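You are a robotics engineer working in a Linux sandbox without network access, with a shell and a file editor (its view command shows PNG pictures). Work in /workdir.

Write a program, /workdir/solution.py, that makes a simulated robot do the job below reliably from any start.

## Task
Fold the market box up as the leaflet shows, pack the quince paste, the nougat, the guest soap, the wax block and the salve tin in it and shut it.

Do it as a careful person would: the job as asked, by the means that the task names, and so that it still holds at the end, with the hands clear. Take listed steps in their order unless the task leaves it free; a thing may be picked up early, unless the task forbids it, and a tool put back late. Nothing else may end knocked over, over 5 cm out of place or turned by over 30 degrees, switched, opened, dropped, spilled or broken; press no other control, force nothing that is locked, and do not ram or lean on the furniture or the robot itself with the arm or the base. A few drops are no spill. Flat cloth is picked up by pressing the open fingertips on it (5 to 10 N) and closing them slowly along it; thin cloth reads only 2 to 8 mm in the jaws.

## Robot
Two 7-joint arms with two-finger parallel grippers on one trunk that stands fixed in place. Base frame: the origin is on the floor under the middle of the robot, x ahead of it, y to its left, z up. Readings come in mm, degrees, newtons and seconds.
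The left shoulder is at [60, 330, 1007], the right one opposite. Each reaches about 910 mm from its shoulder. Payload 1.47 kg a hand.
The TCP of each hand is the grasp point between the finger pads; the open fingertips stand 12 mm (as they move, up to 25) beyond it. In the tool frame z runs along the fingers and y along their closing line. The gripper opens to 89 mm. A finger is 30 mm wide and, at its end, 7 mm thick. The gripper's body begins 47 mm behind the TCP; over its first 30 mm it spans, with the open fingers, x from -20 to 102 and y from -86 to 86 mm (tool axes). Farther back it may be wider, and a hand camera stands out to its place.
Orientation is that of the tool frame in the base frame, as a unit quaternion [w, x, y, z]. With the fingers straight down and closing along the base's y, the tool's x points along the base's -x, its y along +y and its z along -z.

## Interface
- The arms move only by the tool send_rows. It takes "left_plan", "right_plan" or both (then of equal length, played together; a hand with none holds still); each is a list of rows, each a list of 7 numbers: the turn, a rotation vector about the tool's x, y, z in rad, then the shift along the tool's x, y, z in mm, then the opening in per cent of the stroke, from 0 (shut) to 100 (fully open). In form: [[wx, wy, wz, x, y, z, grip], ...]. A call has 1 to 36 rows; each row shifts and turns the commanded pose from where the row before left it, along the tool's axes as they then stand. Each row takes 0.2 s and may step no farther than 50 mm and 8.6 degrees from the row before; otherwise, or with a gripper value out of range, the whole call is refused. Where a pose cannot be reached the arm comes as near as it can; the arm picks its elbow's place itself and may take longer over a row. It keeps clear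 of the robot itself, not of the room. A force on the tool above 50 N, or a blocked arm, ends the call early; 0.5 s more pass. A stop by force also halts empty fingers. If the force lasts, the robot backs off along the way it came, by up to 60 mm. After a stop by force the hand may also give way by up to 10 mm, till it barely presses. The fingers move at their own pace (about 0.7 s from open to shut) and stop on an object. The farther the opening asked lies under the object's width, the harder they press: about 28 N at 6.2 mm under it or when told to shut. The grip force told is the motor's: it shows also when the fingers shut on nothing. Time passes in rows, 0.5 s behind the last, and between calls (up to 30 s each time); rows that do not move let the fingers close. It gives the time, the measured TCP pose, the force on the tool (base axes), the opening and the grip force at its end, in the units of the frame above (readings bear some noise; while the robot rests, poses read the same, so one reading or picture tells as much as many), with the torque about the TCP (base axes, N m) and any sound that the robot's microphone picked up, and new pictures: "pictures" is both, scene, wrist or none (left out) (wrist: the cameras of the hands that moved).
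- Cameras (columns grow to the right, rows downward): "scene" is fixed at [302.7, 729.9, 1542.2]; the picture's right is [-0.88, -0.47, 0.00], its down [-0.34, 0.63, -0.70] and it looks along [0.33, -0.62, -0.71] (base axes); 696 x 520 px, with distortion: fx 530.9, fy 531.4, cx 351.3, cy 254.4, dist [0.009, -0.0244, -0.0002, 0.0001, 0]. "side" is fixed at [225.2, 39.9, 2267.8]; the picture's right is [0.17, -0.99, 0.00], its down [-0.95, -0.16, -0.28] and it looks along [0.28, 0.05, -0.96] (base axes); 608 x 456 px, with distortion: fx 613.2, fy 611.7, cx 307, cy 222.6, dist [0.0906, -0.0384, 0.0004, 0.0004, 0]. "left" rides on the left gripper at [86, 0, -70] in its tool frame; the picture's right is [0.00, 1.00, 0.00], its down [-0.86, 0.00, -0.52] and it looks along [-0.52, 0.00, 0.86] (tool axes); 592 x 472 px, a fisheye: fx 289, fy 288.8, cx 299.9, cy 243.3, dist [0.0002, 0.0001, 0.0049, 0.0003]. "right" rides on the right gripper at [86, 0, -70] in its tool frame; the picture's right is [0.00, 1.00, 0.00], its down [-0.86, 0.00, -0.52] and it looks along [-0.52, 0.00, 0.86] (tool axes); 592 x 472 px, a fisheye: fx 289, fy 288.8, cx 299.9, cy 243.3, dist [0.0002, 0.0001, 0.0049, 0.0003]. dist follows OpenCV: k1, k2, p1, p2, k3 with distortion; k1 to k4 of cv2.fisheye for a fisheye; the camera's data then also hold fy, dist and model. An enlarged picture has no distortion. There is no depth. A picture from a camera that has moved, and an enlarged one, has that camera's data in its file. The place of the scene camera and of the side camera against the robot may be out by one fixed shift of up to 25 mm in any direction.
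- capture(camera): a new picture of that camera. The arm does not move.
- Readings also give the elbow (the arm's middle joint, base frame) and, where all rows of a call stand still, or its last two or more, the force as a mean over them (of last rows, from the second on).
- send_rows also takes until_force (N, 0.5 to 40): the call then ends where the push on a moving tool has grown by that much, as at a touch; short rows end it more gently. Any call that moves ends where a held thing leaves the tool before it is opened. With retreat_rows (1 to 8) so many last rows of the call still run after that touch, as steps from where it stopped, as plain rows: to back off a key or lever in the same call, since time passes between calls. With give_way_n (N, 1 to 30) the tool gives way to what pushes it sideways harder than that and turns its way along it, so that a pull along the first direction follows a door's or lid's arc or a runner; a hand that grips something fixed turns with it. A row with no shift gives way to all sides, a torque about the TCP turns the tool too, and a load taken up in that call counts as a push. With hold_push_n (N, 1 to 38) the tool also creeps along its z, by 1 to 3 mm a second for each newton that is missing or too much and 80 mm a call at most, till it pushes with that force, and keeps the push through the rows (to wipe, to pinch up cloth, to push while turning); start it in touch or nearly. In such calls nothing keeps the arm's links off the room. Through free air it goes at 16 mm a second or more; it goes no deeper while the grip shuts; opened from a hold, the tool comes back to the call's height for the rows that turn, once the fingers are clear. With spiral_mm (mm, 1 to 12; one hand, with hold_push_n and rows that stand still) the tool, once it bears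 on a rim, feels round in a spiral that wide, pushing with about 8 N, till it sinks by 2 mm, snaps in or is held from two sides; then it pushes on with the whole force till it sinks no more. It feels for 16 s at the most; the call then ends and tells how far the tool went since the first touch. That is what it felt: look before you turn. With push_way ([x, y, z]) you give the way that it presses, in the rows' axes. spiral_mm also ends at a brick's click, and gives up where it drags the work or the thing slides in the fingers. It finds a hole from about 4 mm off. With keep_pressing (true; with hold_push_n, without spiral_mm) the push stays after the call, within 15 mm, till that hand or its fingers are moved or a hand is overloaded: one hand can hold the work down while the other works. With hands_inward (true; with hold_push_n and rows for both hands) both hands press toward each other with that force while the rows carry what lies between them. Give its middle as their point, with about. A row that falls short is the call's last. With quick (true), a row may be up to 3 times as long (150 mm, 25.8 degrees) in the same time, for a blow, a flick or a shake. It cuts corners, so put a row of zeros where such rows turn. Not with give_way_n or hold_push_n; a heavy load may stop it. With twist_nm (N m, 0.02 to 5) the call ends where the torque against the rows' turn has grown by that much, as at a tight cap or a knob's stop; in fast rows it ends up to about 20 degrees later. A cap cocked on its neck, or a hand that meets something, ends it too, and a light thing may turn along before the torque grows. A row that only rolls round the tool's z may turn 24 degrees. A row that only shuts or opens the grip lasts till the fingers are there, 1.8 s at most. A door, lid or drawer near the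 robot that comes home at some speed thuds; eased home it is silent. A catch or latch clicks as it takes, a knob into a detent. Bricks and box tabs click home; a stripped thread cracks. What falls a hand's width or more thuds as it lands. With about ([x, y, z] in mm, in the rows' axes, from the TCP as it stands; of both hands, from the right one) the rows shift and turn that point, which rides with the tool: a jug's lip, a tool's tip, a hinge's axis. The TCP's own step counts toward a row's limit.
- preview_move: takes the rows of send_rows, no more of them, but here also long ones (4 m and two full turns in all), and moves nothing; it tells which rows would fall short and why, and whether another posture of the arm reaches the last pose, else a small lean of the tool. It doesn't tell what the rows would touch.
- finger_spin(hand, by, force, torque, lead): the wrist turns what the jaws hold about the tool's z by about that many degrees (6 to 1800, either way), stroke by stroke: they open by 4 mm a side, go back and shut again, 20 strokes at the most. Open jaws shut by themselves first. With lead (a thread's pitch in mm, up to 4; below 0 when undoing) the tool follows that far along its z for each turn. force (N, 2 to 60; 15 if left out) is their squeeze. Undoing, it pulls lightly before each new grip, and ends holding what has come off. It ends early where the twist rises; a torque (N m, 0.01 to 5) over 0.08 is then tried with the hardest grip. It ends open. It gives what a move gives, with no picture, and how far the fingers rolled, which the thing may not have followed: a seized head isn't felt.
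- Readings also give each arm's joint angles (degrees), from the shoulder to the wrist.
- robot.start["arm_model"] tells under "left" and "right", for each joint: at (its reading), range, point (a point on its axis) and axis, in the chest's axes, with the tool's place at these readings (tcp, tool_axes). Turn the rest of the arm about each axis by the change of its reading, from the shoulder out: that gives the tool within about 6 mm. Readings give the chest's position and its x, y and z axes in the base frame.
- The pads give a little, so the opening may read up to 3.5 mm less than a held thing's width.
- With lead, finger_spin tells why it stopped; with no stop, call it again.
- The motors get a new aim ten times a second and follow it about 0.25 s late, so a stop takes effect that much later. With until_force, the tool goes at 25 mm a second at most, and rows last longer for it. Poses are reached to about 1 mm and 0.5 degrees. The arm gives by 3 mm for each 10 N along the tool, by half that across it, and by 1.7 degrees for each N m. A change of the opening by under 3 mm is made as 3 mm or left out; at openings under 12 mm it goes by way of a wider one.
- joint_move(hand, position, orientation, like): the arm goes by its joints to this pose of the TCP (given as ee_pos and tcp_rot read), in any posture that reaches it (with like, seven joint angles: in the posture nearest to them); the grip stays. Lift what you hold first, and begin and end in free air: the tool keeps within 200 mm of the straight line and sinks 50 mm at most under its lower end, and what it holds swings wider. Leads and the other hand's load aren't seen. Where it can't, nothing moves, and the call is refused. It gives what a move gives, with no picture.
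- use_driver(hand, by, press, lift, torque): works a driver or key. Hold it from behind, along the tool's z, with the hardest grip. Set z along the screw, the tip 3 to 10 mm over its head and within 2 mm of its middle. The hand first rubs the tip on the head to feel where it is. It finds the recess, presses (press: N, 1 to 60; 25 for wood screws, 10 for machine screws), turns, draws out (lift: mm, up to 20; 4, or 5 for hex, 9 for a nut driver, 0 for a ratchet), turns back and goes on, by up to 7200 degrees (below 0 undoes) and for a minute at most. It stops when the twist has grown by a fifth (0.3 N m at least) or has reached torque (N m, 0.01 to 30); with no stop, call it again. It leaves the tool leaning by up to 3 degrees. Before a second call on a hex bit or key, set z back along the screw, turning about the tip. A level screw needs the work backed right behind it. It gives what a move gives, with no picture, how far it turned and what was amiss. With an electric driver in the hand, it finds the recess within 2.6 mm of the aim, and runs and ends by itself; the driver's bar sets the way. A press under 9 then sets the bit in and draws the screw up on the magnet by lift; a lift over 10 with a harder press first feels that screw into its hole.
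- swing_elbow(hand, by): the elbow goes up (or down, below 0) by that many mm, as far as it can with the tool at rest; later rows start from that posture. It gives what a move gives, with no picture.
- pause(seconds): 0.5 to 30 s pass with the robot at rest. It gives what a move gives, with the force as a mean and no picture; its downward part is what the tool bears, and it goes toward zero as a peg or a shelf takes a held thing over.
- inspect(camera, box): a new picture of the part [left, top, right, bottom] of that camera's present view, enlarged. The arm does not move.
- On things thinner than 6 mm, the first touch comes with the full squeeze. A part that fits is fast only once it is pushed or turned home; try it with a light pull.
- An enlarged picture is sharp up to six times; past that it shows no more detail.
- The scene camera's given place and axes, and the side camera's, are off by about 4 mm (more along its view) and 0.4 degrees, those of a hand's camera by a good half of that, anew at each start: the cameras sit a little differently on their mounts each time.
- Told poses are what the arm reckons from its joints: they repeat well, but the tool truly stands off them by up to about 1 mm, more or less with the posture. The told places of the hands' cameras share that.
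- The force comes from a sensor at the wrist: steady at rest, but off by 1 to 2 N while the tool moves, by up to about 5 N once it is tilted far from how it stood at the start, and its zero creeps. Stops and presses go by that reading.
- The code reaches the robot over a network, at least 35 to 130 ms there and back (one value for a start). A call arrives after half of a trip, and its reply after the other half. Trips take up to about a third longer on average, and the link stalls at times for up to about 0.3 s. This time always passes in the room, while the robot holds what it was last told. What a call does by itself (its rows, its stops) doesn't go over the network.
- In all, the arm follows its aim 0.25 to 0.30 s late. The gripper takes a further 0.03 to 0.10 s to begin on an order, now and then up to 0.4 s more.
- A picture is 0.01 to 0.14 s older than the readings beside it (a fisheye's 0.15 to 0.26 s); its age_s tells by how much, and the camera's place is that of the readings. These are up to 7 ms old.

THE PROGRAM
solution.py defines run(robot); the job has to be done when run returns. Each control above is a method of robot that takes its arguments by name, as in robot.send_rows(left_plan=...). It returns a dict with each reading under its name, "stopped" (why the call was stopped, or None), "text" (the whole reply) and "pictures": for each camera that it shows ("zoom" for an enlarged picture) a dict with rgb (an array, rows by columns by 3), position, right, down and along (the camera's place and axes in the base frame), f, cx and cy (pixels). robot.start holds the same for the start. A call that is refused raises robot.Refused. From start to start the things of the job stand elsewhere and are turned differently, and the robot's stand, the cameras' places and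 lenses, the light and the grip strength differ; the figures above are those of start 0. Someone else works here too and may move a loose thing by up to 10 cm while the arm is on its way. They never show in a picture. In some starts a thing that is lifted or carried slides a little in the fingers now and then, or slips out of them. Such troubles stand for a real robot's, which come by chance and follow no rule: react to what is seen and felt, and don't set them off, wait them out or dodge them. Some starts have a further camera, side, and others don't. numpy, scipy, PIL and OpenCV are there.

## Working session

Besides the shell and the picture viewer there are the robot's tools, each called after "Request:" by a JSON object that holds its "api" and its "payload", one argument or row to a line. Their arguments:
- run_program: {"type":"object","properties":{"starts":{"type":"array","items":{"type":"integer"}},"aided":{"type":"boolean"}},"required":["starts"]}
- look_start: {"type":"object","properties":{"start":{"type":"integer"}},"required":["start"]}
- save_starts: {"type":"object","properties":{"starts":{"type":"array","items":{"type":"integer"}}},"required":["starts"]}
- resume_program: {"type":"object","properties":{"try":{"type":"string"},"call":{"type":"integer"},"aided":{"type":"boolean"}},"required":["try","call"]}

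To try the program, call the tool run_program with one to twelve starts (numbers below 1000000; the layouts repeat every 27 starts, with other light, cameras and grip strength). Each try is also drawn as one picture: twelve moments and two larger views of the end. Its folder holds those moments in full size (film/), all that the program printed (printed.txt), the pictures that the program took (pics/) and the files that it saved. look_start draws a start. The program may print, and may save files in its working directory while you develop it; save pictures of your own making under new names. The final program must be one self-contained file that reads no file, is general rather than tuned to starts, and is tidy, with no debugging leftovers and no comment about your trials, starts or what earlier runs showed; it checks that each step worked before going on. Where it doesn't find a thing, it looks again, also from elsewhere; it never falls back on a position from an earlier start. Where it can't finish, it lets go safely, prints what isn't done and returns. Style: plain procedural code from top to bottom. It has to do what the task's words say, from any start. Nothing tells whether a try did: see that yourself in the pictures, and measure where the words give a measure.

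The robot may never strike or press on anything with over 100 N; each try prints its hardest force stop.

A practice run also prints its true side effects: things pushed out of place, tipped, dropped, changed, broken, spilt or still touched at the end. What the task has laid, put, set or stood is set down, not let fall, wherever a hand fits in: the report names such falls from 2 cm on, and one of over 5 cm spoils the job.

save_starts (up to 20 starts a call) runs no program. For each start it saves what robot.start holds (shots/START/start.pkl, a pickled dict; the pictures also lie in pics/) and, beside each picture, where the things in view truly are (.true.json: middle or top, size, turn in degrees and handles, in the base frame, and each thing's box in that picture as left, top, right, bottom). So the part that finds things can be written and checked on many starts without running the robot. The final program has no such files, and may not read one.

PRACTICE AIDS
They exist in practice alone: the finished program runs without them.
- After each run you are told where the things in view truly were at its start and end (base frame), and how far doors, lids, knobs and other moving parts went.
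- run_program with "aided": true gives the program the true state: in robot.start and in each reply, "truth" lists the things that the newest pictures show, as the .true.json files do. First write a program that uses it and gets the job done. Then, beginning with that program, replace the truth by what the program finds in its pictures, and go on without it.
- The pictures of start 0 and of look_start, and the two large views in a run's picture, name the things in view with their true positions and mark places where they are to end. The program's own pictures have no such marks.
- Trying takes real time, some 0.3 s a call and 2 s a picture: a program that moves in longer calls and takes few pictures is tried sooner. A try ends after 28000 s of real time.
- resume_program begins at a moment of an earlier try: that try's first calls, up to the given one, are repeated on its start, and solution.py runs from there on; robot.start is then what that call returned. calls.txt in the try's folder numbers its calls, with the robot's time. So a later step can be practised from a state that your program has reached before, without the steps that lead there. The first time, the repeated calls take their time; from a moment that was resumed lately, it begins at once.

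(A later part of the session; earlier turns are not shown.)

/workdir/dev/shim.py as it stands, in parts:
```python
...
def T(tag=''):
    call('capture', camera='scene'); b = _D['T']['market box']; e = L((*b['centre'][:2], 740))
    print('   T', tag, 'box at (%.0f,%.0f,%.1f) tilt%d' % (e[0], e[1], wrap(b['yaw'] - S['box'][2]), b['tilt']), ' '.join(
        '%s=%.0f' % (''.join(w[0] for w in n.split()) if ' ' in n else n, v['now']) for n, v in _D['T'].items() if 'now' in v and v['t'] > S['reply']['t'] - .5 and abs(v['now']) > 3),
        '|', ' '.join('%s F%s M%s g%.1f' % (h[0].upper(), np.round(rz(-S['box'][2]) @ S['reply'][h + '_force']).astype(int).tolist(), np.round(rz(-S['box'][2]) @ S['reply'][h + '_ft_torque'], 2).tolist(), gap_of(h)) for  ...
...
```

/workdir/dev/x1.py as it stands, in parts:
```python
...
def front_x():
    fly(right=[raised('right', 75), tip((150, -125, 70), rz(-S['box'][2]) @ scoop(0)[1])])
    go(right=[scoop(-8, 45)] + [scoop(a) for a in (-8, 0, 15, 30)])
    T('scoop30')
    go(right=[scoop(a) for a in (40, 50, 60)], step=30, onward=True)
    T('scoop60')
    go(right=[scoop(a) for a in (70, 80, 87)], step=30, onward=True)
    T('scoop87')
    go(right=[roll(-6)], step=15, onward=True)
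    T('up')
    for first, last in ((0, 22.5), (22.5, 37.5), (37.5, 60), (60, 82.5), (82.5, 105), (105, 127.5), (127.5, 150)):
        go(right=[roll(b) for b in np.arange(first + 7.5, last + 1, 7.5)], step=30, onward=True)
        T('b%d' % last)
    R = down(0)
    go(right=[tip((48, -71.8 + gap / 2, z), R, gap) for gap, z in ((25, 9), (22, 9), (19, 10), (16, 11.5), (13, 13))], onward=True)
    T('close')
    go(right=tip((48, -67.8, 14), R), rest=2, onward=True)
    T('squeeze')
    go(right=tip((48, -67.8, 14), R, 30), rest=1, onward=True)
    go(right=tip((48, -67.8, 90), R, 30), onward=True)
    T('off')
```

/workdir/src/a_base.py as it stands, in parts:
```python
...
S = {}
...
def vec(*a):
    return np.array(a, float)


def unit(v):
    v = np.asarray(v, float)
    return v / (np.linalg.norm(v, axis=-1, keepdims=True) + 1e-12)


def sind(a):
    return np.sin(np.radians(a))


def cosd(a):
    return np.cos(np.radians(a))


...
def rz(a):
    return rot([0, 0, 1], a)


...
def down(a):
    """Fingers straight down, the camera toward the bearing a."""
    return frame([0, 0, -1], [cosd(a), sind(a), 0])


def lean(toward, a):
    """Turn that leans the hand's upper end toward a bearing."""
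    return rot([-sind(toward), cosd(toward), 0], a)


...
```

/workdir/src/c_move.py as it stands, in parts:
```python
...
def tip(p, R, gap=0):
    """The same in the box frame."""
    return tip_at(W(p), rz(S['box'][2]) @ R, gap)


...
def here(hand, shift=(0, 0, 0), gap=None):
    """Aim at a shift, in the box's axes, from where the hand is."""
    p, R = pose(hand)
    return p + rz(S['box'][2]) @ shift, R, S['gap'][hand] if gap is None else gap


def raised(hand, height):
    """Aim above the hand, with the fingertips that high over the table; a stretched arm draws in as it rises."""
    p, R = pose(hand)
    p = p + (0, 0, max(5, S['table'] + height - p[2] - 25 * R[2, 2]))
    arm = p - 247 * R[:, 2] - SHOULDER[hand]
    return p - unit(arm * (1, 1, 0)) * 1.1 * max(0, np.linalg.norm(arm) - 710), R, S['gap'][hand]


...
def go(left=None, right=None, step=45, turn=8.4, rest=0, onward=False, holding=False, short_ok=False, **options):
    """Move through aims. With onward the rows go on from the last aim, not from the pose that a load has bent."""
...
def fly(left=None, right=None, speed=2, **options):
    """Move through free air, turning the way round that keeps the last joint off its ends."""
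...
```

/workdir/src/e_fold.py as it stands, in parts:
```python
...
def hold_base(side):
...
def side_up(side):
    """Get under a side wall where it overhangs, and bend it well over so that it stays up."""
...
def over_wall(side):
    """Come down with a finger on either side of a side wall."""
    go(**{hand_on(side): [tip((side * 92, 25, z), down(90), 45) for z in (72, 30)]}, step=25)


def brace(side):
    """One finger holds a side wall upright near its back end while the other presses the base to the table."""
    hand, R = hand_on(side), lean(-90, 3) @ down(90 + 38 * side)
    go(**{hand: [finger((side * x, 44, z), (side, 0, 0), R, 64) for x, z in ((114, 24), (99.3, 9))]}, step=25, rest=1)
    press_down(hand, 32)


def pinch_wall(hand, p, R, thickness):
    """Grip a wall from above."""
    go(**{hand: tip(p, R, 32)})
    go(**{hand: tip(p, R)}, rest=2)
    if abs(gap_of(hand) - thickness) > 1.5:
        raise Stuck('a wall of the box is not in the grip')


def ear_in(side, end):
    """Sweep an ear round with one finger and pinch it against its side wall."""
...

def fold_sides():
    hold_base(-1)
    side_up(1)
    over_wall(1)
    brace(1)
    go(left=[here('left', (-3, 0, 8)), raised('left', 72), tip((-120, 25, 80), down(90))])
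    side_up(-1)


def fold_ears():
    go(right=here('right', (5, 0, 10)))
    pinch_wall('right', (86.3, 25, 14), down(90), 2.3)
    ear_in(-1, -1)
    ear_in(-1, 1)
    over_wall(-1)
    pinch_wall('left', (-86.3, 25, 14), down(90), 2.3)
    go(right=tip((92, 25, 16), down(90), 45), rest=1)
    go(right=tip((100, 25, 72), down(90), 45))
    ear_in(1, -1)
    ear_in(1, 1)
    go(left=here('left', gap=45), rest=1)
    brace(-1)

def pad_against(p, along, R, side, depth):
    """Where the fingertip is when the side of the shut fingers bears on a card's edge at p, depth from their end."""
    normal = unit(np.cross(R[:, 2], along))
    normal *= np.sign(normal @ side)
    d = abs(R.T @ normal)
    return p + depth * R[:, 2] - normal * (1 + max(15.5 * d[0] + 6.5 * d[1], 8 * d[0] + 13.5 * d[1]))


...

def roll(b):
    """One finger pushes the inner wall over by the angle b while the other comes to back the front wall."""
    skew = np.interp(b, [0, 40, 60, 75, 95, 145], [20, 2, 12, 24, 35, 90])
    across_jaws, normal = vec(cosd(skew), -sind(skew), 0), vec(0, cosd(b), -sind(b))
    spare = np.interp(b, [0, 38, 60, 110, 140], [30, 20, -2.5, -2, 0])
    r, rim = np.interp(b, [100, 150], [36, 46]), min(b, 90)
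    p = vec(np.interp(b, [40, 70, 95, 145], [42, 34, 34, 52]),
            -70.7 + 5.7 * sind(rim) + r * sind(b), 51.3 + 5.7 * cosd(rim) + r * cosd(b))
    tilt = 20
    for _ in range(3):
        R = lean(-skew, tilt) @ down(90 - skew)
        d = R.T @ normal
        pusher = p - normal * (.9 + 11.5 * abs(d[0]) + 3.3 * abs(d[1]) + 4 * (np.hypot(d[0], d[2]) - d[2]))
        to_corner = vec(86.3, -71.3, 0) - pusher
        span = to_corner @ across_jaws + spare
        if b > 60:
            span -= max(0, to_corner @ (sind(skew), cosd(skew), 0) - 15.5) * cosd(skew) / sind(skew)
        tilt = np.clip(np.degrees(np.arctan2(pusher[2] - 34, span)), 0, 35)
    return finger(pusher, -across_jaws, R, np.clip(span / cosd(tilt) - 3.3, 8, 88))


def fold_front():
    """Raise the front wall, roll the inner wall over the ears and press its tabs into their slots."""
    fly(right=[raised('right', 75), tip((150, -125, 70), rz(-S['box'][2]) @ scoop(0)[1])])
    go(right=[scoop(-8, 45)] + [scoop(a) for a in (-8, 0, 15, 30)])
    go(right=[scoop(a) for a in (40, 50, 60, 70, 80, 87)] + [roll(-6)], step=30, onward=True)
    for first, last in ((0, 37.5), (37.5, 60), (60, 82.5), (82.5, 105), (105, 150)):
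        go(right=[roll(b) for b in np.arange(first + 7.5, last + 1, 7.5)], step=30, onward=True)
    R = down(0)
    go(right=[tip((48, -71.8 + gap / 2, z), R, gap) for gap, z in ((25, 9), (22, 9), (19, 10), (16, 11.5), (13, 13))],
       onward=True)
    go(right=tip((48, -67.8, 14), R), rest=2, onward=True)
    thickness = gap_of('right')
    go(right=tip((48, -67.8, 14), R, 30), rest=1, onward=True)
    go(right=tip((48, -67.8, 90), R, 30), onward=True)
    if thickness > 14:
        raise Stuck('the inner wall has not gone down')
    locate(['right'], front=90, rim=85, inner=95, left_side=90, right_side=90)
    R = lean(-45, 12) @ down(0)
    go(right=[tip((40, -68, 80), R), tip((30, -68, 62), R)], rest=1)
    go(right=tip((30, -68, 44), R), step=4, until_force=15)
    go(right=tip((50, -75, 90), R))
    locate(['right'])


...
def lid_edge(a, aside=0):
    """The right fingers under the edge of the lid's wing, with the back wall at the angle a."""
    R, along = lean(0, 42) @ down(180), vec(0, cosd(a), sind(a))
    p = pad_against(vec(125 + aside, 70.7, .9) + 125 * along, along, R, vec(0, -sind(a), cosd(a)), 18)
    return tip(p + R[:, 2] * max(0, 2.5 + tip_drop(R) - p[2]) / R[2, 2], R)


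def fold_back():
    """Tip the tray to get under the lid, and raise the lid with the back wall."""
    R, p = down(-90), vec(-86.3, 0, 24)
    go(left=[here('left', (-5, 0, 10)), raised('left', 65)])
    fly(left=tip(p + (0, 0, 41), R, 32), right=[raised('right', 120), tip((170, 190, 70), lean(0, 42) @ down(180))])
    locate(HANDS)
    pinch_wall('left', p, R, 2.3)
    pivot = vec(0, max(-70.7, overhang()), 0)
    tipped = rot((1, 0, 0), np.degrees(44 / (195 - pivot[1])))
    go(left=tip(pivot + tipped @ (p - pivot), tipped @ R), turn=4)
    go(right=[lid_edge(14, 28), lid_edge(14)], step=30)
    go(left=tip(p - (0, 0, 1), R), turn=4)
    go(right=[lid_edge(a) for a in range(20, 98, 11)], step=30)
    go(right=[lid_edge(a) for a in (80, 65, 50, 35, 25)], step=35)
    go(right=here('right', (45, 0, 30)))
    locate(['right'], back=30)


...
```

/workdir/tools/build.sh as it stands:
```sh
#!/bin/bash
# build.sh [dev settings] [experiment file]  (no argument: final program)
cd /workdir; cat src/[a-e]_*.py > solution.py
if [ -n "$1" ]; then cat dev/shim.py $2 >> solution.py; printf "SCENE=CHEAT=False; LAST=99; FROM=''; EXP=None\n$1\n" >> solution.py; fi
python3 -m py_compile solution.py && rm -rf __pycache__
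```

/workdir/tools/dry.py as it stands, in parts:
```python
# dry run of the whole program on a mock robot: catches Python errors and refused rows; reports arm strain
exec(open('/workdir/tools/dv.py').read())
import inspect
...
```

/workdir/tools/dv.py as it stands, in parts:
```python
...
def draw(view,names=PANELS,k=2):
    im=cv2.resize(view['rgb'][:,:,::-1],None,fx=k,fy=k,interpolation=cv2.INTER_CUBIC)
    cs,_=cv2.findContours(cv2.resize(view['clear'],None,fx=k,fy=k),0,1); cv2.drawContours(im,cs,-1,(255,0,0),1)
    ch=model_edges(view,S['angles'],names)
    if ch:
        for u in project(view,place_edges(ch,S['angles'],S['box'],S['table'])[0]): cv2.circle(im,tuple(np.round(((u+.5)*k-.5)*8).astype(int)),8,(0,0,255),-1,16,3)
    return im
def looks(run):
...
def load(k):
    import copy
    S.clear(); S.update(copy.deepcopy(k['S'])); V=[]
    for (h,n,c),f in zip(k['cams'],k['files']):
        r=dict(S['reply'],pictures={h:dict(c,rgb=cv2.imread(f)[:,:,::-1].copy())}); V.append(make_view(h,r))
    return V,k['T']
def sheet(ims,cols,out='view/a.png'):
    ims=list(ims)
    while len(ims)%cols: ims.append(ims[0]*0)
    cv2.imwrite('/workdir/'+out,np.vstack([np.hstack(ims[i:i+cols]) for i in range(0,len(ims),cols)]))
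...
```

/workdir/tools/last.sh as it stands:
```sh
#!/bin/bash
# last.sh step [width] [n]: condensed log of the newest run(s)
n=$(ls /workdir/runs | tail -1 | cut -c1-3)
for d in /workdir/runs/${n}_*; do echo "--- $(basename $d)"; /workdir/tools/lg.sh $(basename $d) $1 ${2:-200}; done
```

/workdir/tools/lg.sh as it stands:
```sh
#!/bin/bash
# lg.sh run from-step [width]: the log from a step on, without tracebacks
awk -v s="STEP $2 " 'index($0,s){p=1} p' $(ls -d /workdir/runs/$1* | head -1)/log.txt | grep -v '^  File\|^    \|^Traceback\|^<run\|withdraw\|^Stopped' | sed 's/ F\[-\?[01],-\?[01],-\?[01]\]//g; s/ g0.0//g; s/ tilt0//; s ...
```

View /workdir/view/a.png

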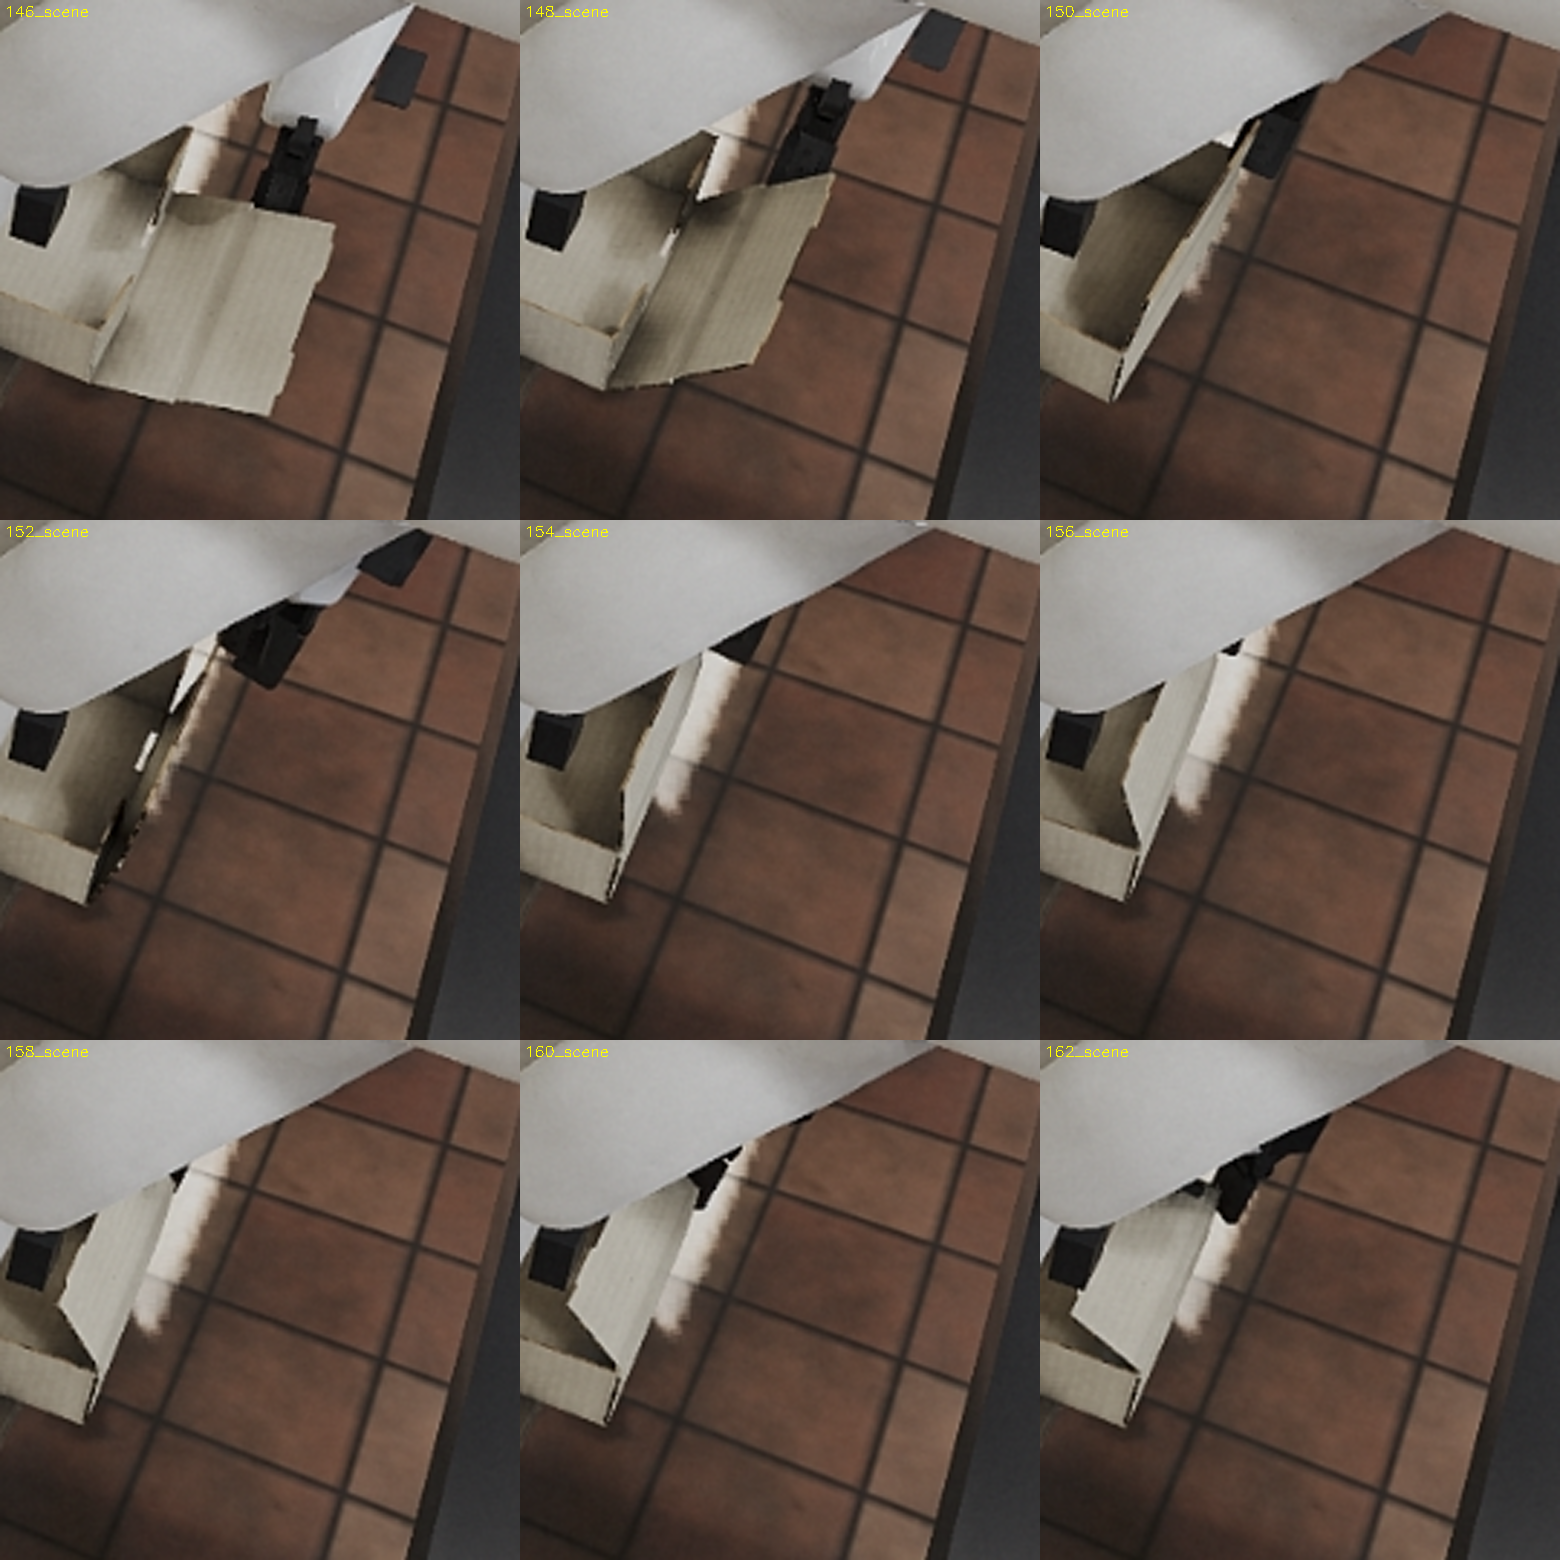

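```bash
cd /workdir; python3 - <<'E'
s=open('dev/x1.py').read()
new='''def flank_on(p, along, R, side, depth):
    """Where the fingertip is when the side of the shut fingers bears on a card's edge at p, depth from their end."""
    normal = unit(np.cross(R[:, 2], along))
    normal *= np.sign(normal @ side)
    d = R.T @ normal
    return p - normal - R @ (15.5 * np.tanh(4 * d[0]), 10 * np.tanh(2 * d[1]), -depth)

def scoop(a, aside=0):
    """The right fingers under the side edge of the front wall, which stands at the angle a."""
    late = np.interp(a, [45, 84], [0, 1])
    R = lean(-20 * late, 48 - 10 * late) @ down(70 * late)
    along = vec(0, -cosd(a), sind(a))
    p = vec(83 + aside, -70.7, .9) + np.interp(a, [10, 55, 80], [58, 85, 98]) * along
    return tip(flank_on(p, along, R, vec(0, sind(a), cosd(a)), 34), R)

def front_x():
    fly(right=[raised('right', 75), tip((150, -130, 70), rz(-S['box'][2]) @ scoop(0)[1])])
    go(right=[scoop(-8, 55)] + [scoop(a) for a in (-8, 0, 15, 30)])
    T('scoop30')
    go(right=[scoop(a) for a in (40, 50, 60)], step=30, onward=True)
    T('scoop60')
    go(right=[scoop(a) for a in (68, 76, 84)], step=30, onward=True)
    T('scoop84')
'''
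s=new+s[s.index("    go(right=[roll(-6)]"):]
open('dev/x1.py','w').write(s)
E
tools/build.sh "FROM='043_start0'; EXP=(4,front_x); LAST=4" dev/x1.py
```

```text
(no output)
```

Request:
{"api": "resume_program", "payload": {
  "try": "043_start0",
  "call": 117,
  "aided": true
}}

```text
start 0: the program ran to its end; ended at 227 s after 35 calls; force stops 0; side effects: none; picture: runs/046_start0/film.png
truly, at the start (base frame, mm): market box middle [598.0, 13.0, 741.0], turned -31.0 degrees; quince paste middle [572.0, -224.0, 750.0], turned 167.0 degrees; market box inside top [599.0, 14.0, 742.0], turned -31.0 degrees; nougat middle [752.0, -178.0, 750.0], turned -158.0 degrees; guest soap middle [674.0, -334.0, 750.0], turned 112.0 degrees; wax block middle [673.0, 368.0, 750.0], turned 31.0 degrees; salve tin middle [662.0, 502.0, 750.0], turned 63.0 degrees; market box left side middle [503.0, 71.0, 741.0], turned to -0.0 degrees (shut 90.0, open 0.0); market box left back ear middle [553.0, 152.0, 741.0], turned to 0.0 degrees (shut 90.0, open 0.0); market box left front ear middle [452.0, -12.0, 741.0], turned to -0.0 degrees (shut 90.0, open 0.0); market box left lid wing middle [611.0, 229.0, 741.0], turned to 0.0 degrees (shut 90.0, open 0.0); market box back wall middle [648.0, 95.0, 741.0], turned to -0.0 degrees (shut 90.0, open 0.0); market box front wall middle [548.0, -69.0, 741.0], turned to -0.0 degrees (shut 90.0, open 0.0); market box lid middle [696.0, 173.0, 741.0], turned to 0.0 degrees (shut 90.0, open 0.0); market box wall top middle [533.0, -93.0, 741.0], turned to -0.0 degrees (shut 90.0, open 0.0); market box inner wall middle [519.0, -117.0, 741.0], turned to -0.0 degrees (shut 90.0, open 0.0)
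truly, at the end (base frame, mm): market box middle [439.0, 42.0, 741.0], turned -89.0 degrees; quince paste middle [572.0, -248.0, 750.0], turned -171.0 degrees; market box inside top [441.0, 42.0, 743.0], turned -89.0 degrees; nougat middle [752.0, -178.0, 750.0], turned -158.0 degrees; guest soap middle [674.0, -334.0, 750.0], turned 112.0 degrees; wax block middle [673.0, 368.0, 750.0], turned 31.0 degrees; salve tin middle [662.0, 502.0, 750.0], turned 63.0 degrees; market box left side middle [437.0, 128.0, 767.0], turned to 90.4 degrees (shut 90.0, open 0.0); market box left front ear middle [370.0, 97.0, 766.0], turned to 89.6 degrees (shut 90.0, open 0.0); market box left back ear middle [507.0, 102.0, 766.0], turned to 86.6 degrees (shut 90.0, open 0.0); market box wall top middle [371.0, 40.0, 792.0], turned to 80.0 degrees (shut 90.0, open 0.0); market box left lid wing middle [628.0, 147.0, 742.0], turned to 1.4 degrees (shut 90.0, open 0.0); market box right side middle [441.0, -45.0, 767.0], turned to 88.7 degrees (shut 90.0, open 0.0); market box inner wall middle [374.0, 40.0, 768.0], turned to 99.1 degrees (shut 90.0, open 0.0); market box front wall middle [368.0, 40.0, 767.0], turned to 89.5 degrees (shut 90.0, open 0.0); market box right front ear middle [372.0, -17.0, 767.0], turned to 89.6 degrees (shut 90.0, open 0.0)
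truly, parts that move: market box left side turns from 90 (shut) to 0 (open) degrees: -0 at the start, -0 to 91.7 on the way, 90.4 at the end; market box left back ear turns from 90 (shut) to 0 (open) degrees: 0 at the start, 0 to 86.7 on the way, 86.6 at the end; market box left front ear turns from 90 (shut) to 0 (open) degrees: -0 at the start, -0 to 100.4 on the way, 89.6 at the end; market box left lid wing turns from 90 (shut) to 0 (open) degrees: 0 at the start, 0 to 1.4 on the way, 1.4 at the end; market box back wall turns from 90 (shut) to 0 (open) degrees: -0 at the start, -0.3 to 0.8 on the way, -0.2 at the end; market box front wall turns from 90 (shut) to 0 (open) degrees: -0 at the start, -0.8 to 90.9 on the way, 89.5 at the end; market box lid turns from 90 (shut) to 0 (open) degrees: 0 at the start, 0 to 0 on the way, 0 at the end; market box wall top turns from 90 (shut) to 0 (open) degrees: -0 at the start, -0.1 to 100.1 on the way, 80 at the end
The box is folded, packed and shut.
wall 135 sim 226
```

```bash
cd /workdir; tools/last.sh 4 230 | sed 's/ lbe=8[78]//; s/ls=9[012] //'
```

```text
--- 046_start0
==== STEP 4 front_x after call 116  wall 0
#117 193s front_x R[150,-130,71] 
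#118 195s front_x R[70,-139,0] F[1,0,-3] 
   T scoop30 box at (-1,-3,-1.3) tilt3 lfe=87 front=16 rfe=90 rs=70 | L F[-2,0,2] M[-0.39,-0.33,-0.32] g2.8 R F[1,0,-3] M[0.0,0.06,-0.04]
#120 197s front_x R[68,-117,44] 
   T scoop60 box at (-1,-1,-0.3) tilt2 lfe=89 front=55 rim=4 rfe=90 rs=70 | L M[-0.18,-0.18,0.06] g2.3 R M[0.04,0.02,-0.04]
#122 199s front_x R[60,-91,69] F[0,-2,-1] 
   T scoop84 box at (-1,0,0.7) tilt2 lfe=90 front=83 rim=4 inner=3 rfe=90 rs=70 | L M[-0.09,-0.07,0.17] g2.3 R F[0,-2,-1] M[0.06,0.03,-0.06]
#124 200s front_x R[74,-103,67] g75.7 
   T up box at (-1,0,0.7) tilt1 lfe=90 front=83 rim=4 rfe=90 rs=70 | L M[-0.09,-0.02,0.11] g2.3 R M[0.03,0.06,0.02] g75.7
#126 202s front_x R[77,-75,70] F[0,-2,0] g79.1 
   T b22 box at (-1,1,0.7) tilt1 lfe=90 front=91 rim=10 inner=9 rfe=93 rs=70 | L F[0,3,0] M[-0.17,-0.05,0.27] g2.3 R F[0,-2,0] M[0.04,0.04,0.06] g79.1
#128 203s front_x R[76,-59,68] F[1,-3,0] g76.4 
   T b37 box at (-1,1,0.7) lfe=100 front=91 rim=21 inner=13 rfe=97 rs=70 | L F[-1,3,0] M[-0.09,0.04,0.36] g2.8 R F[1,-3,0] M[0.05,0.08,0.09] g76.4
#130 204s front_x R[65,-45,60] F[2,-2,2] g62.1 
   T b60 box at (-2,1,0.7) lfe=95 front=91 rim=45 inner=14 rfe=96 rs=88 | L F[-2,3,0] M[0.06,0.02,0.25] g2.8 R F[2,-2,2] M[0.04,0.05,0.02] g62.1
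#132 206s front_x R[64,-46,47] F[2,-1,2] g64.9 
   T b82 box at (-1,-1,-0.3) lfe=91 front=90 rim=71 inner=12 rfe=92 rs=88 | L M[0.09,0.02,-0.02] g2.3 R F[2,-1,2] M[0.04,0.04,-0.01] g64.9
#134 207s front_x R[62,-52,40] F[3,-1,4] g59.6 
   T b105 box at (-3,-1,-1.3) lfe=90 front=90 rim=94 inner=10 rfe=92 rs=90 | L F[-3,0,0] M[0.08,0.11,-0.31] g2.8 R F[3,-1,4] M[-0.01,0.08,0.01] g59.6
#136 210s front_x R[55,-54,31] g46.5 row 6 (right hand): the held thing left the tool
#137 210s front_x R[55,-54,31] F[2,1,2] g46.5 
   T b127 box at (-4,1,-0.3) lfe=90 front=90 rim=100 inner=26 rfe=90 rs=90 | L M[-0.01,0.03,-0.02] g2.3 R F[2,1,2] M[0.06,0.06,-0.12] g46.5
#139 212s front_x R[52,-56,15] F[0,1,4] g29.2 
   T b150 box at (-4,1,-0.3) lfe=90 front=90 rim=100 inner=48 rfe=90 rs=90 | L M[0.0,0.05,0.05] g2.3 R F[0,1,4] M[0.05,0.02,-0.01] g29.2
#141 214s front_x R[49,-65,13] F[3,1,0] g16.3 
   T close box at (-5,-1,-0.3) lfe=90 front=89 rim=82 inner=87 rfe=90 rs=89 | L F[-2,-1,2] M[-0.2,0.08,-0.15] g2.3 R F[3,1,0] M[0.26,-0.02,-0.24] g16.3
#143 215s front_x R[49,-68,13] F[3,0,0] g8.1 
   T squeeze box at (-5,-0,-0.3) lfe=90 front=90 rim=72 inner=108 rfe=90 rs=88 | L F[-3,-1,1] M[-0.08,0.01,-0.11] g2.3 R F[3,0,0] M[0.05,-0.0,-0.21] g8.1
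#145 216s front_x R[48,-68,14] g29.9 
#146 218s front_x R[48,-67,90] g29.9 
   T off box at (-4,1,-0.3) lfe=90 front=90 rim=80 inner=99 rfe=90 rs=89 | L M[-0.09,-0.02,0.01] g2.3 R M[0.06,0.02,-0.01] g29.9
The box is folded, packed and shut.
wall 135 sim 226
```

```bash
cd /workdir; python3 - <<'E'
s=open('src/e_fold.py').read()
def cut(s,a,b,new=''):
    i=s.index(a); j=s.index(b,i); return s[:i]+new+s[j:]
s=cut(s,'def brace(side)','def pinch_wall')
s=cut(s,'def fold_sides():','def pad_against','''def fold_sides():
    for side in (-1, 1):
        hold_base(-side)
        side_up(side)


def fold_ears():
    over_wall(1)
    pinch_wall('right', (86.3, 25, 14), down(90), 2.3)
    go(left=[raised('left', 72), tip((-110, 25, 80), down(90))])
    ear_in(-1, -1)
    ear_in(-1, 1)
    over_wall(-1)
    pinch_wall('left', (-86.3, 25, 14), down(90), 2.3)
    go(right=tip((92, 25, 16), down(90), 45), rest=1)
    go(right=tip((100, 25, 72), down(90), 45))
    ear_in(1, -1)
    ear_in(1, 1)


''')
s=cut(s,'def pad_against','def roll(b)','''def flank_on(p, along, R, side, depth):
    """Where the fingertip is when the side of the shut fingers bears on a card's edge at p, depth from their end."""
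    normal = unit(np.cross(R[:, 2], along))
    normal *= np.sign(normal @ side)
    d = R.T @ normal
    return p - normal - R @ (15.5 * np.tanh(4 * d[0]), 10 * np.tanh(2 * d[1]), -depth)


def scoop(a, aside=0):
    """The right fingers under the side edge of the front wall, which stands at the angle a."""
    late = np.interp(a, [45, 84], [0, 1])
    R = lean(-20 * late, 48 - 10 * late) @ down(70 * late)
    along = vec(0, -cosd(a), sind(a))
    p = vec(83 + aside, -70.7, .9) + np.interp(a, [10, 55, 80], [58, 85, 98]) * along
    return tip(flank_on(p, along, R, vec(0, sind(a), cosd(a)), 34), R)


''')
s=cut(s,"    fly(right=[raised('right', 75), tip((150, -125","    R = down(0)\n    go(right=[tip((48",'''    fly(right=[raised('right', 75), tip((150, -130, 70), rz(-S['box'][2]) @ scoop(0)[1])])
    go(right=[scoop(-8, 55)] + [scoop(a) for a in (-8, 0, 15, 30)])
    go(right=[scoop(a) for a in (40, 50, 60, 68, 76, 84)], step=30, onward=True)
    go(right=roll(-6), step=15, onward=True)
    for first, last in ((0, 37.5), (37.5, 60), (60, 82.5), (82.5, 105), (105, 150)):
        go(right=[roll(b) for b in np.arange(first + 7.5, last + 1, 7.5)], step=30, onward=True)
''')
s=s.replace("p = pad_against(vec(125 + aside, 70.7, .9) + 125 * along, along, R, vec(0, -sind(a), cosd(a)), 18)","p = flank_on(vec(125 + aside, 70.7, .9) + 125 * along, along, R, vec(0, -sind(a), cosd(a)), 22)")
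s=s.replace("""    R, p = down(-90), vec(-86.3, 0, 24)
    go(left=[here('left', (-5, 0, 10)), raised('left', 65)])
""","""    R, p = down(-90), vec(-86.3, 0, 24)
    go(left=here('left', gap=32), rest=1)
    go(left=raised('left', 65))
""")
open('src/e_fold.py','w').write(s)
E
cat > dev/x1.py <<'E'
def front_x(): fold_front()
E
python3 tools/dry.py 0 2>&1 | tail -5; tools/build.sh "FROM='043_start0'; EXP=(4,front_x); SCENE=CHEAT=True" dev/x1.py
```

```text
0 The box is folded, packed and shut.
   calls 227 t 331 {}
```

Request:
{"api": "resume_program", "payload": {
  "try": "043_start0",
  "call": 117,
  "aided": true
}}

```text
start 0: the program ran to its end; ended at 467 s after 186 calls; force stops 0; side effects: none; picture: runs/047_start0/film.png
truly, at the start (base frame, mm): market box middle [598.0, 13.0, 741.0], turned -31.0 degrees; quince paste middle [572.0, -224.0, 750.0], turned 167.0 degrees; market box inside top [599.0, 14.0, 742.0], turned -31.0 degrees; nougat middle [752.0, -178.0, 750.0], turned -158.0 degrees; guest soap middle [674.0, -334.0, 750.0], turned 112.0 degrees; wax block middle [673.0, 368.0, 750.0], turned 31.0 degrees; salve tin middle [662.0, 502.0, 750.0], turned 63.0 degrees; market box left side middle [503.0, 71.0, 741.0], turned to -0.0 degrees (shut 90.0, open 0.0); market box left back ear middle [553.0, 152.0, 741.0], turned to 0.0 degrees (shut 90.0, open 0.0); market box left front ear middle [452.0, -12.0, 741.0], turned to -0.0 degrees (shut 90.0, open 0.0); market box left lid wing middle [611.0, 229.0, 741.0], turned to 0.0 degrees (shut 90.0, open 0.0); market box back wall middle [648.0, 95.0, 741.0], turned to -0.0 degrees (shut 90.0, open 0.0); market box front wall middle [548.0, -69.0, 741.0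], turned to -0.0 degrees (shut 90.0, open 0.0); market box lid middle [696.0, 173.0, 741.0], turned to 0.0 degrees (shut 90.0, open 0.0); market box wall top middle [533.0, -93.0, 741.0], turned to -0.0 degrees (shut 90.0, open 0.0); market box inner wall middle [519.0, -117.0, 741.0], turned to -0.0 degrees (shut 90.0, open 0.0)
truly, at the end (base frame, mm): market box middle [528.0, -27.0, 741.0], turned 0.0 degrees; quince paste middle [566.0, -55.0, 752.0], turned -1.0 degrees; market box inside top [528.0, -26.0, 742.0], turned 0.0 degrees; nougat middle [489.0, -55.0, 752.0], turned 1.0 degrees; guest soap middle [525.0, 4.0, 752.0], turned -91.0 degrees; wax block middle [475.0, 0.0, 752.0], turned -1.0 degrees; salve tin middle [582.0, -3.0, 752.0], turned 43.0 degrees; market box wall top middle [527.0, -95.0, 792.0], turned to 85.1 degrees (shut 90.0, open 0.0); market box left front ear middle [470.0, -95.0, 766.0], turned to 89.6 degrees (shut 90.0, open 0.0); market box front wall middle [527.0, -98.0, 767.0], turned to 89.5 degrees (shut 90.0, open 0.0); market box inner wall middle [527.0, -92.0, 767.0], turned to 94.1 degrees (shut 90.0, open 0.0); market box lid flap middle [527.0, -88.0, 767.0], turned to 86.0 degrees (shut 90.0, open 0.0); market box right front ear middle [584.0, -96.0, 767.0], turned to 89.6 degrees (shut 90.0, open 0.0); market box back wall middle [528.0, 44.0, 767.0], turned to 87.7 degrees (shut 90.0, open 0.0); market box left side middle [441.0, -27.0, 767.0], turned to 90.2 degrees (shut 90.0, open 0.0); market box left lid wing middle [446.0, -23.0, 771.0], turned to 91.8 degrees (shut 90.0, open 0.0)
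truly, parts that move: market box left side turns from 90 (shut) to 0 (open) degrees: -0 at the start, -0 to 91.7 on the way, 90.2 at the end; market box left back ear turns from 90 (shut) to 0 (open) degrees: 0 at the start, 0 to 90.1 on the way, 89.5 at the end; market box left front ear turns from 90 (shut) to 0 (open) degrees: -0 at the start, -0 to 100.8 on the way, 89.6 at the end; market box left lid wing turns from 90 (shut) to 0 (open) degrees: 0 at the start, 0 to 172 on the way, 91.8 at the end; market box back wall turns from 90 (shut) to 0 (open) degrees: -0 at the start, -1.7 to 90.5 on the way, 87.7 at the end; market box front wall turns from 90 (shut) to 0 (open) degrees: -0 at the start, -0.8 to 90.9 on the way, 89.5 at the end; market box lid turns from 90 (shut) to 0 (open) degrees: 0 at the start, -1 to 93.8 on the way, 93.8 at the end; market box wall top turns from 90 (shut) to 0 (open) degrees: -0 at the start, -0.1 to 99.7 on the way, 85.1 at the end
The box is folded, packed and shut.
wall 810 sim 467
```

```bash
cd /workdir; tools/last.sh 4 200 | tail -n +12
```

```text
#126 211s fold_front R[49,-66,11] F[2,1,-2] g15.2 
#127 212s fold_front R[49,-68,12] F[3,0,-1] g8.1 
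#128 214s fold_front R[48,-68,13] g29.9 
#129 214s fold_front R[49,-68,89] g29.9 
   fit locate L0 0.74 [439.4, 38.5, -89.1] z740.1 moved [0.8, 0.7, -0.4] err(0.5,1.4,-0.1) rim=79/92 inner=100/107
#132 218s fold_front R[29,-69,62] 
#133 219s fold_front R[30,-67,55] F[0,0,2] heard: click, click | row 5 (right hand): touch
#134 220s fold_front R[49,-77,89] 
   fit locate L1 0.84 [439.8, 38.6, -88.9] z740.1 moved [0.4, 0.1, 0.2] err(0.5,1.8,0.1) rim=84/79 inner=95/100
==== STEP 5 fold_back after call 136  wall 131
#137 222s fold_back L[-87,25,14] g32.0 
#138 223s fold_back L[-87,24,64] g32.0 
#139 227s fold_back L[-86,1,66] g32.0 R[171,189,69] 
   fit locate L2 0.79 [439.5, 39.9, -88.9] z740.1 moved [-0.4, 1.3, -0.1] err(-0.9,1.5,0.1) 
#143 228s pinch_wall L[-87,-1,23] g32.0 
#144 230s pinch_wall L[-86,0,25] g2.3 
#145 231s fold_back L[-86,-5,30] F[-1,1,4] g2.3 
#146 232s fold_back R[129,196,11] 
#147 234s fold_back L[-86,1,25] F[-1,-2,8] g2.3 
#148 236s fold_back R[109,68,116] F[9,2,1] 
#149 238s fold_back R[115,186,25] 
#150 239s fold_back R[159,186,55] 
   fit locate L3 0.76 [439.5, 41.6, -88.7] z740.1 moved [0.1, 1.7, 0.2] err(-1.6,0.6,0.3) tilt1 
==== STEP 6 fold_flap after call 152  wall 194
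#153 242s fold_flap R[151,245,110] g49.9 
   fit locate L4 0.67 [437.9, 44.7, -89.1] z740.1 moved [-1.6, 3.1, -0.4] err(-4.7,-1.0,-0.1) tilt1 
   CHEAT
#156 245s fold_flap R[54,232,127] g5.5 
#157 248s fold_flap R[56,200,130] F[2,2,2] g2.3 J7=-175 
#158 250s fold_flap R[147,227,120] g40.0 
   fit locate L5 0.73 [435.6, 43.7, -88.8] z740.1 moved [-3.4, 3.7, 0.2] err(-3.8,-3.4,0.2) 
   CHEAT
==== STEP 7 fold_wings after call 160  wall 242
#161 254s fold_wings L[-86,1,25] g40.0 R[161,196,44] 
#162 258s fold_wings L[-3,150,105] 
#164 261s fold_wings R[109,195,12] 
#165 263s wing_in L[-2,208,12] F[0,-2,9] 
#166 264s press_down L[-2,209,6] F[0,-3,15] 
#167 265s press_down L[-2,209,5] F[-2,-8,22] 
#168 269s wing_in R[52,196,10] F[3,0,2] 
#169 270s wing_in R[51,196,6] F[2,-1,3] row 5 (right hand): touch
#170 273s wing_in R[110,194,80] 
   fit locate L6 0.24 [440.6, 32.0, -88.4] z740.1 moved [1.6, -8.0, 0.6] err(24.9,-9.3,6.6) tilt27 back=27/33 rw=92/105
#173 279s fold_wings L[-168,192,60] 
#174 283s tray_down R[3,8,9] 
   fit locate L7 0.33 [437.6, 40.2, -89.7] z740.1 moved [-1.4, 0.2, -0.7] err(16.3,-5.0,5.3) back=29/25
   CHEAT
#178 286s fold_wings L[-109,195,12] 
#179 289s fold_wings R[2,149,108] 
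#180 291s wing_in R[2,207,11] F[-1,-3,9] 
#181 292s press_down R[2,208,6] F[0,-4,15] 
#182 293s press_down R[2,208,5] F[2,-7,22] 
#183 298s wing_in L[-52,196,10] F[-3,1,2] 
#184 299s wing_in L[-51,196,6] F[-3,-1,3] row 4 (left hand): touch (hand on the other arm)
#185 302s wing_in L[-107,194,79] 
   fit locate L8 0.33 [445.7, 62.4, -95.0] z740.1 moved [1.7, 6.4, 0.0] err(-14.1,-9.8,-3.0) tilt28 lw=92/108
#188 305s fold_wings L[-200,99,120] 
#189 308s tray_down R[4,11,6] F[1,4,15] 
#190 310s fold_wings R[3,7,74] 
   fit locate L9 0.83 [444.6, 48.9, -92.2] z740.1 moved [0.6, -7.1, 2.8] err(-1.0,0.6,-0.2) 
==== STEP 8 set_for_packing after call 193  wall 409
#194 313s carry_box L[-314,-25,241] R[1,-67,80] g32.0 
   fit locate L10 0.75 [444.6, 47.2, -91.9] z740.1 moved [0.0, -1.7, 0.3] err(0.7,0.7,0.1) 
#197 316s pinch_wall R[0,-69,25] g32.0 
#198 317s pinch_wall R[0,-68,24] F[-1,0,2] g8.1 
#199 319s carry_box R[0,-67,24] F[0,-1,3] g8.1 
#200 320s carry_box R[0,-68,23] g29.9 
#201 321s carry_box R[0,-68,89] g29.9 
   fit locate L11 0.82 [497.7, 47.8, -90.6] z740.1 moved [-0.2, -1.1, -0.6] err(0.2,0.7,-0.6) 
==== STEP 9 pack_goods after call 203  wall 440
#204 324s take R[298,68,51] g60.0 
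   see L12 qu[573, -249, 9] err(0.7,-0.9,0) z750
#206 326s take R[295,79,26] g60.0 
#207 327s take R[296,78,7] g60.0 
#208 328s take R[296,78,9] g44.9 
#209 329s take R[296,78,7] g36.1 
#210 333s pack_good R[38,-26,67] g36.1 
   see L13 quince paste NONE
#212 334s pack_good R[40,-26,34] g36.1 
#213 337s set_down R[38,-27,9] g36.1 row 6 (right hand): touch
#214 338s pack_good R[38,-27,10] g41.2 
#215 339s pack_good R[39,-27,110] g41.2 
   see L14 qu[469, 9, 90] err(0.2,-0.8,1) z752
#217 342s take R[225,249,52] g58.0 
   see L15 no[753, -179, 22] err(1.1,-0.8,-0) z750
#219 345s take R[225,258,26] g58.0 
#220 346s take R[223,257,8] g58.0 
#221 347s take R[224,257,6] g43.2 
#222 348s take R[225,258,7] g34.0 
#223 352s pack_good R[-39,-28,66] g34.0 
   see L16 no[470, 88, 91] err(1.0,1.9,1) z809
#225 354s pack_good R[-38,-28,34] g34.0 
#226 356s set_down R[-39,-27,9] g34.0 row 6 (right hand): touch
#227 357s pack_good R[-38,-26,10] g38.9 
#228 358s pack_good R[-39,-26,110] g38.9 
   see L17 no[471, 86, 89] err(-0.1,-0.7,-1) z752
#230 361s take L[-324,162,53] g66.0 R[411,-63,241] 
   see L18 wa[675, 370, 0] err(2.4,1.7,-1) z750
#233 365s take L[-324,174,26] g66.0 
#234 366s take L[-323,174,7] g66.0 
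#235 367s take L[-324,175,8] g51.3 
#236 369s take L[-324,174,7] g41.2 
#237 374s pack_good L[-52,26,68] g41.2 
   see L19 wax block NONE
#239 376s pack_good L[-52,24,34] g41.2 
#240 378s set_down L[-51,26,10] g41.2 row 6 (left hand): touch
#241 379s pack_good L[-52,26,10] g46.0 
#242 380s pack_good L[-52,25,112] g46.0 
   see L20 wa[523, 100, 2] err(0.4,-1.6,2) z752
#244 384s take L[-454,152,50] g69.9 
   see L21 sa[663, 502, 0] err(1.2,0.2,-3) z750
#247 387s take L[-456,161,26] g69.9 
#248 388s take L[-456,161,7] g69.9 
#249 389s take L[-456,161,7] g54.7 
#250 390s take L[-457,160,6] g45.3 
#251 396s pack_good L[52,27,68] g45.3 
   see L22 sa[523, -5, 4] err(0.2,-0.6,1) z812
#254 398s pack_good L[53,25,34] g45.3 
#255 400s set_down L[53,25,14] g45.3 row 6 (left hand): touch
#256 402s pack_good L[52,26,15] g49.9 
#257 403s pack_good L[52,25,112] g49.9 
   see L23 sa[522, -5, 1] err(-0.4,-1.1,2) z752
#259 406s take L[-314,-71,240] R[381,173,52] g79.6 
   see L24 gu[671, -336, 115] err(-2.6,-2.4,3) z750
#261 408s take R[383,177,26] g79.6 
#262 409s take R[381,178,6] g79.6 
#263 410s take R[382,177,9] g64.9 
#264 411s take R[382,178,8] g55.9 
#265 415s pack_good R[0,27,66] g55.9 
   see L25 guest soap NONE
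#268 418s pack_good R[0,30,34] g55.9 
#269 420s set_down R[0,30,14] g55.9 row 6 (right hand): touch
#270 422s pack_good R[0,30,14] g60.7 
#271 423s pack_good R[-1,30,115] g60.7 
   see L26 guest soap NONE
==== STEP 10 shut_box after call 272  wall 680
#273 428s carry_box L[-315,-72,240] R[1,-67,79] g32.0 
   fit locate L27 0.83 [497.3, 47.8, -90.6] z740.1 moved [-0.5, 0.0, 0.0] err(0.2,0.3,-0.6) 
#276 430s pinch_wall R[0,-68,24] g32.0 
#277 431s pinch_wall R[0,-68,24] g8.1 
#278 435s carry_box R[-1,-68,24] g8.1 
#279 436s carry_box R[0,-68,24] g29.9 
#280 437s carry_box R[0,-68,90] g29.9 
   fit locate L28 0.81 [529.6, -20.9, -0.4] z740.1 moved [1.6, -0.9, -0.4] err(1.6,-0.9,-0.4) 
#283 440s shut_box L[0,292,148] R[-1,-108,82] g40.0 
#284 441s shut_box L[0,211,59] R[0,-85,30] g40.0 
#285 444s shut_box L[0,63,73] F[-2,2,1] g9.9 
#286 446s shut_box L[-1,50,52] g72.0 
#287 447s shut_box L[-1,48,51] g75.2 
#288 448s shut_box R[0,-126,72] g40.0 
   fit locate L29 0.83 [528.8, -23.7, -0.4] z740.1 moved [-0.8, -2.8, 0.1] err(0.9,-1.7,0.6) lbe=90/86
#291 451s shut_box L[0,46,52] F[-2,2,3] g72.0 R[-1,-73,56] F[0,-2,-2] g40.0 
#292 453s shut_box L[1,44,45] F[-1,2,5] g66.7 R[1,-76,56] F[0,-3,-2] g40.0 
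#293 454s shut_box R[-1,-124,75] g40.0 
#294 455s shut_box L[-1,43,38] g62.3 
#295 456s shut_box L[-2,103,116] g62.3 
   fit locate L30 0.82 [529.5, -27.6, -0.7] z740.1 moved [0.7, -3.9, -0.3] err(1.5,-0.6,-0.7) flap=86/94
The box is folded, packed and shut.
wall 810 sim 467
```

View /workdir/runs/047_start0/film.png

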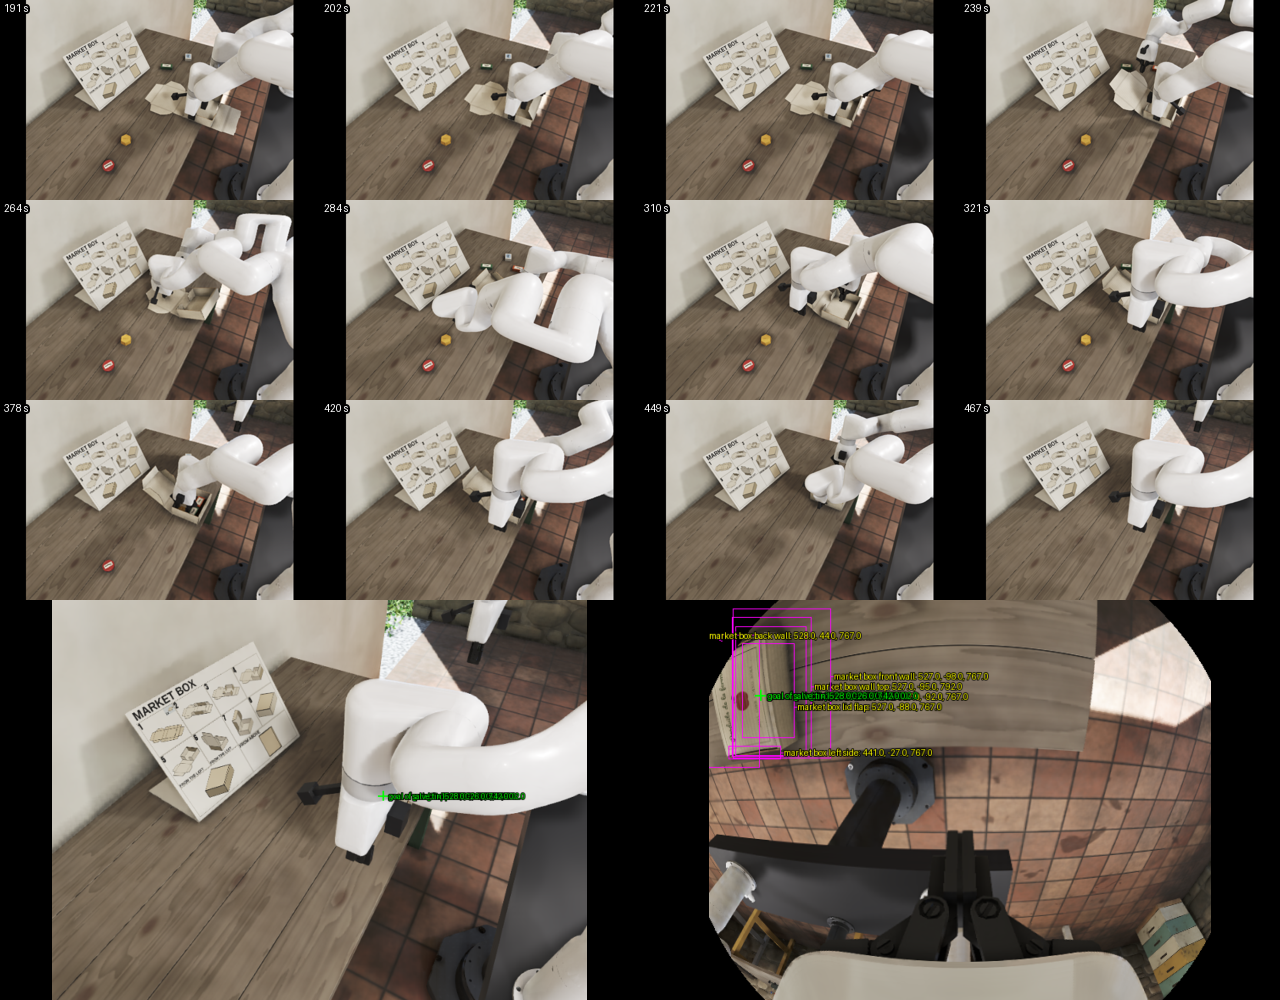

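```bash
cd /workdir; cat > /tmp/v.py <<'E'
exec(open('/workdir/tools/dv.py').read())
run=sys.argv[1]; LK=looks(run); ims=[]
for a in sys.argv[3:]:
    i,_,j=a.partition('.'); V,T=load(LK[int(i)])
    v=V[int(j or 0)]; im=draw(v,k=1) if not run.endswith('!') else v['rgb'][:,:,::-1].copy()
    im=im[:430,20:580].copy(); cv2.putText(im,'L'+a+' '+v['hand'],(4,16),0,.5,(0,255,255),1); ims.append(im)
sheet(ims,int(sys.argv[2]))
E
cp /tmp/v.py tools/v.py; python3 tools/v.py 047_start0 3 3 4 5 6 7.0 7.1 8 13 19 25 26 30.0
```

```text
(no output)
```

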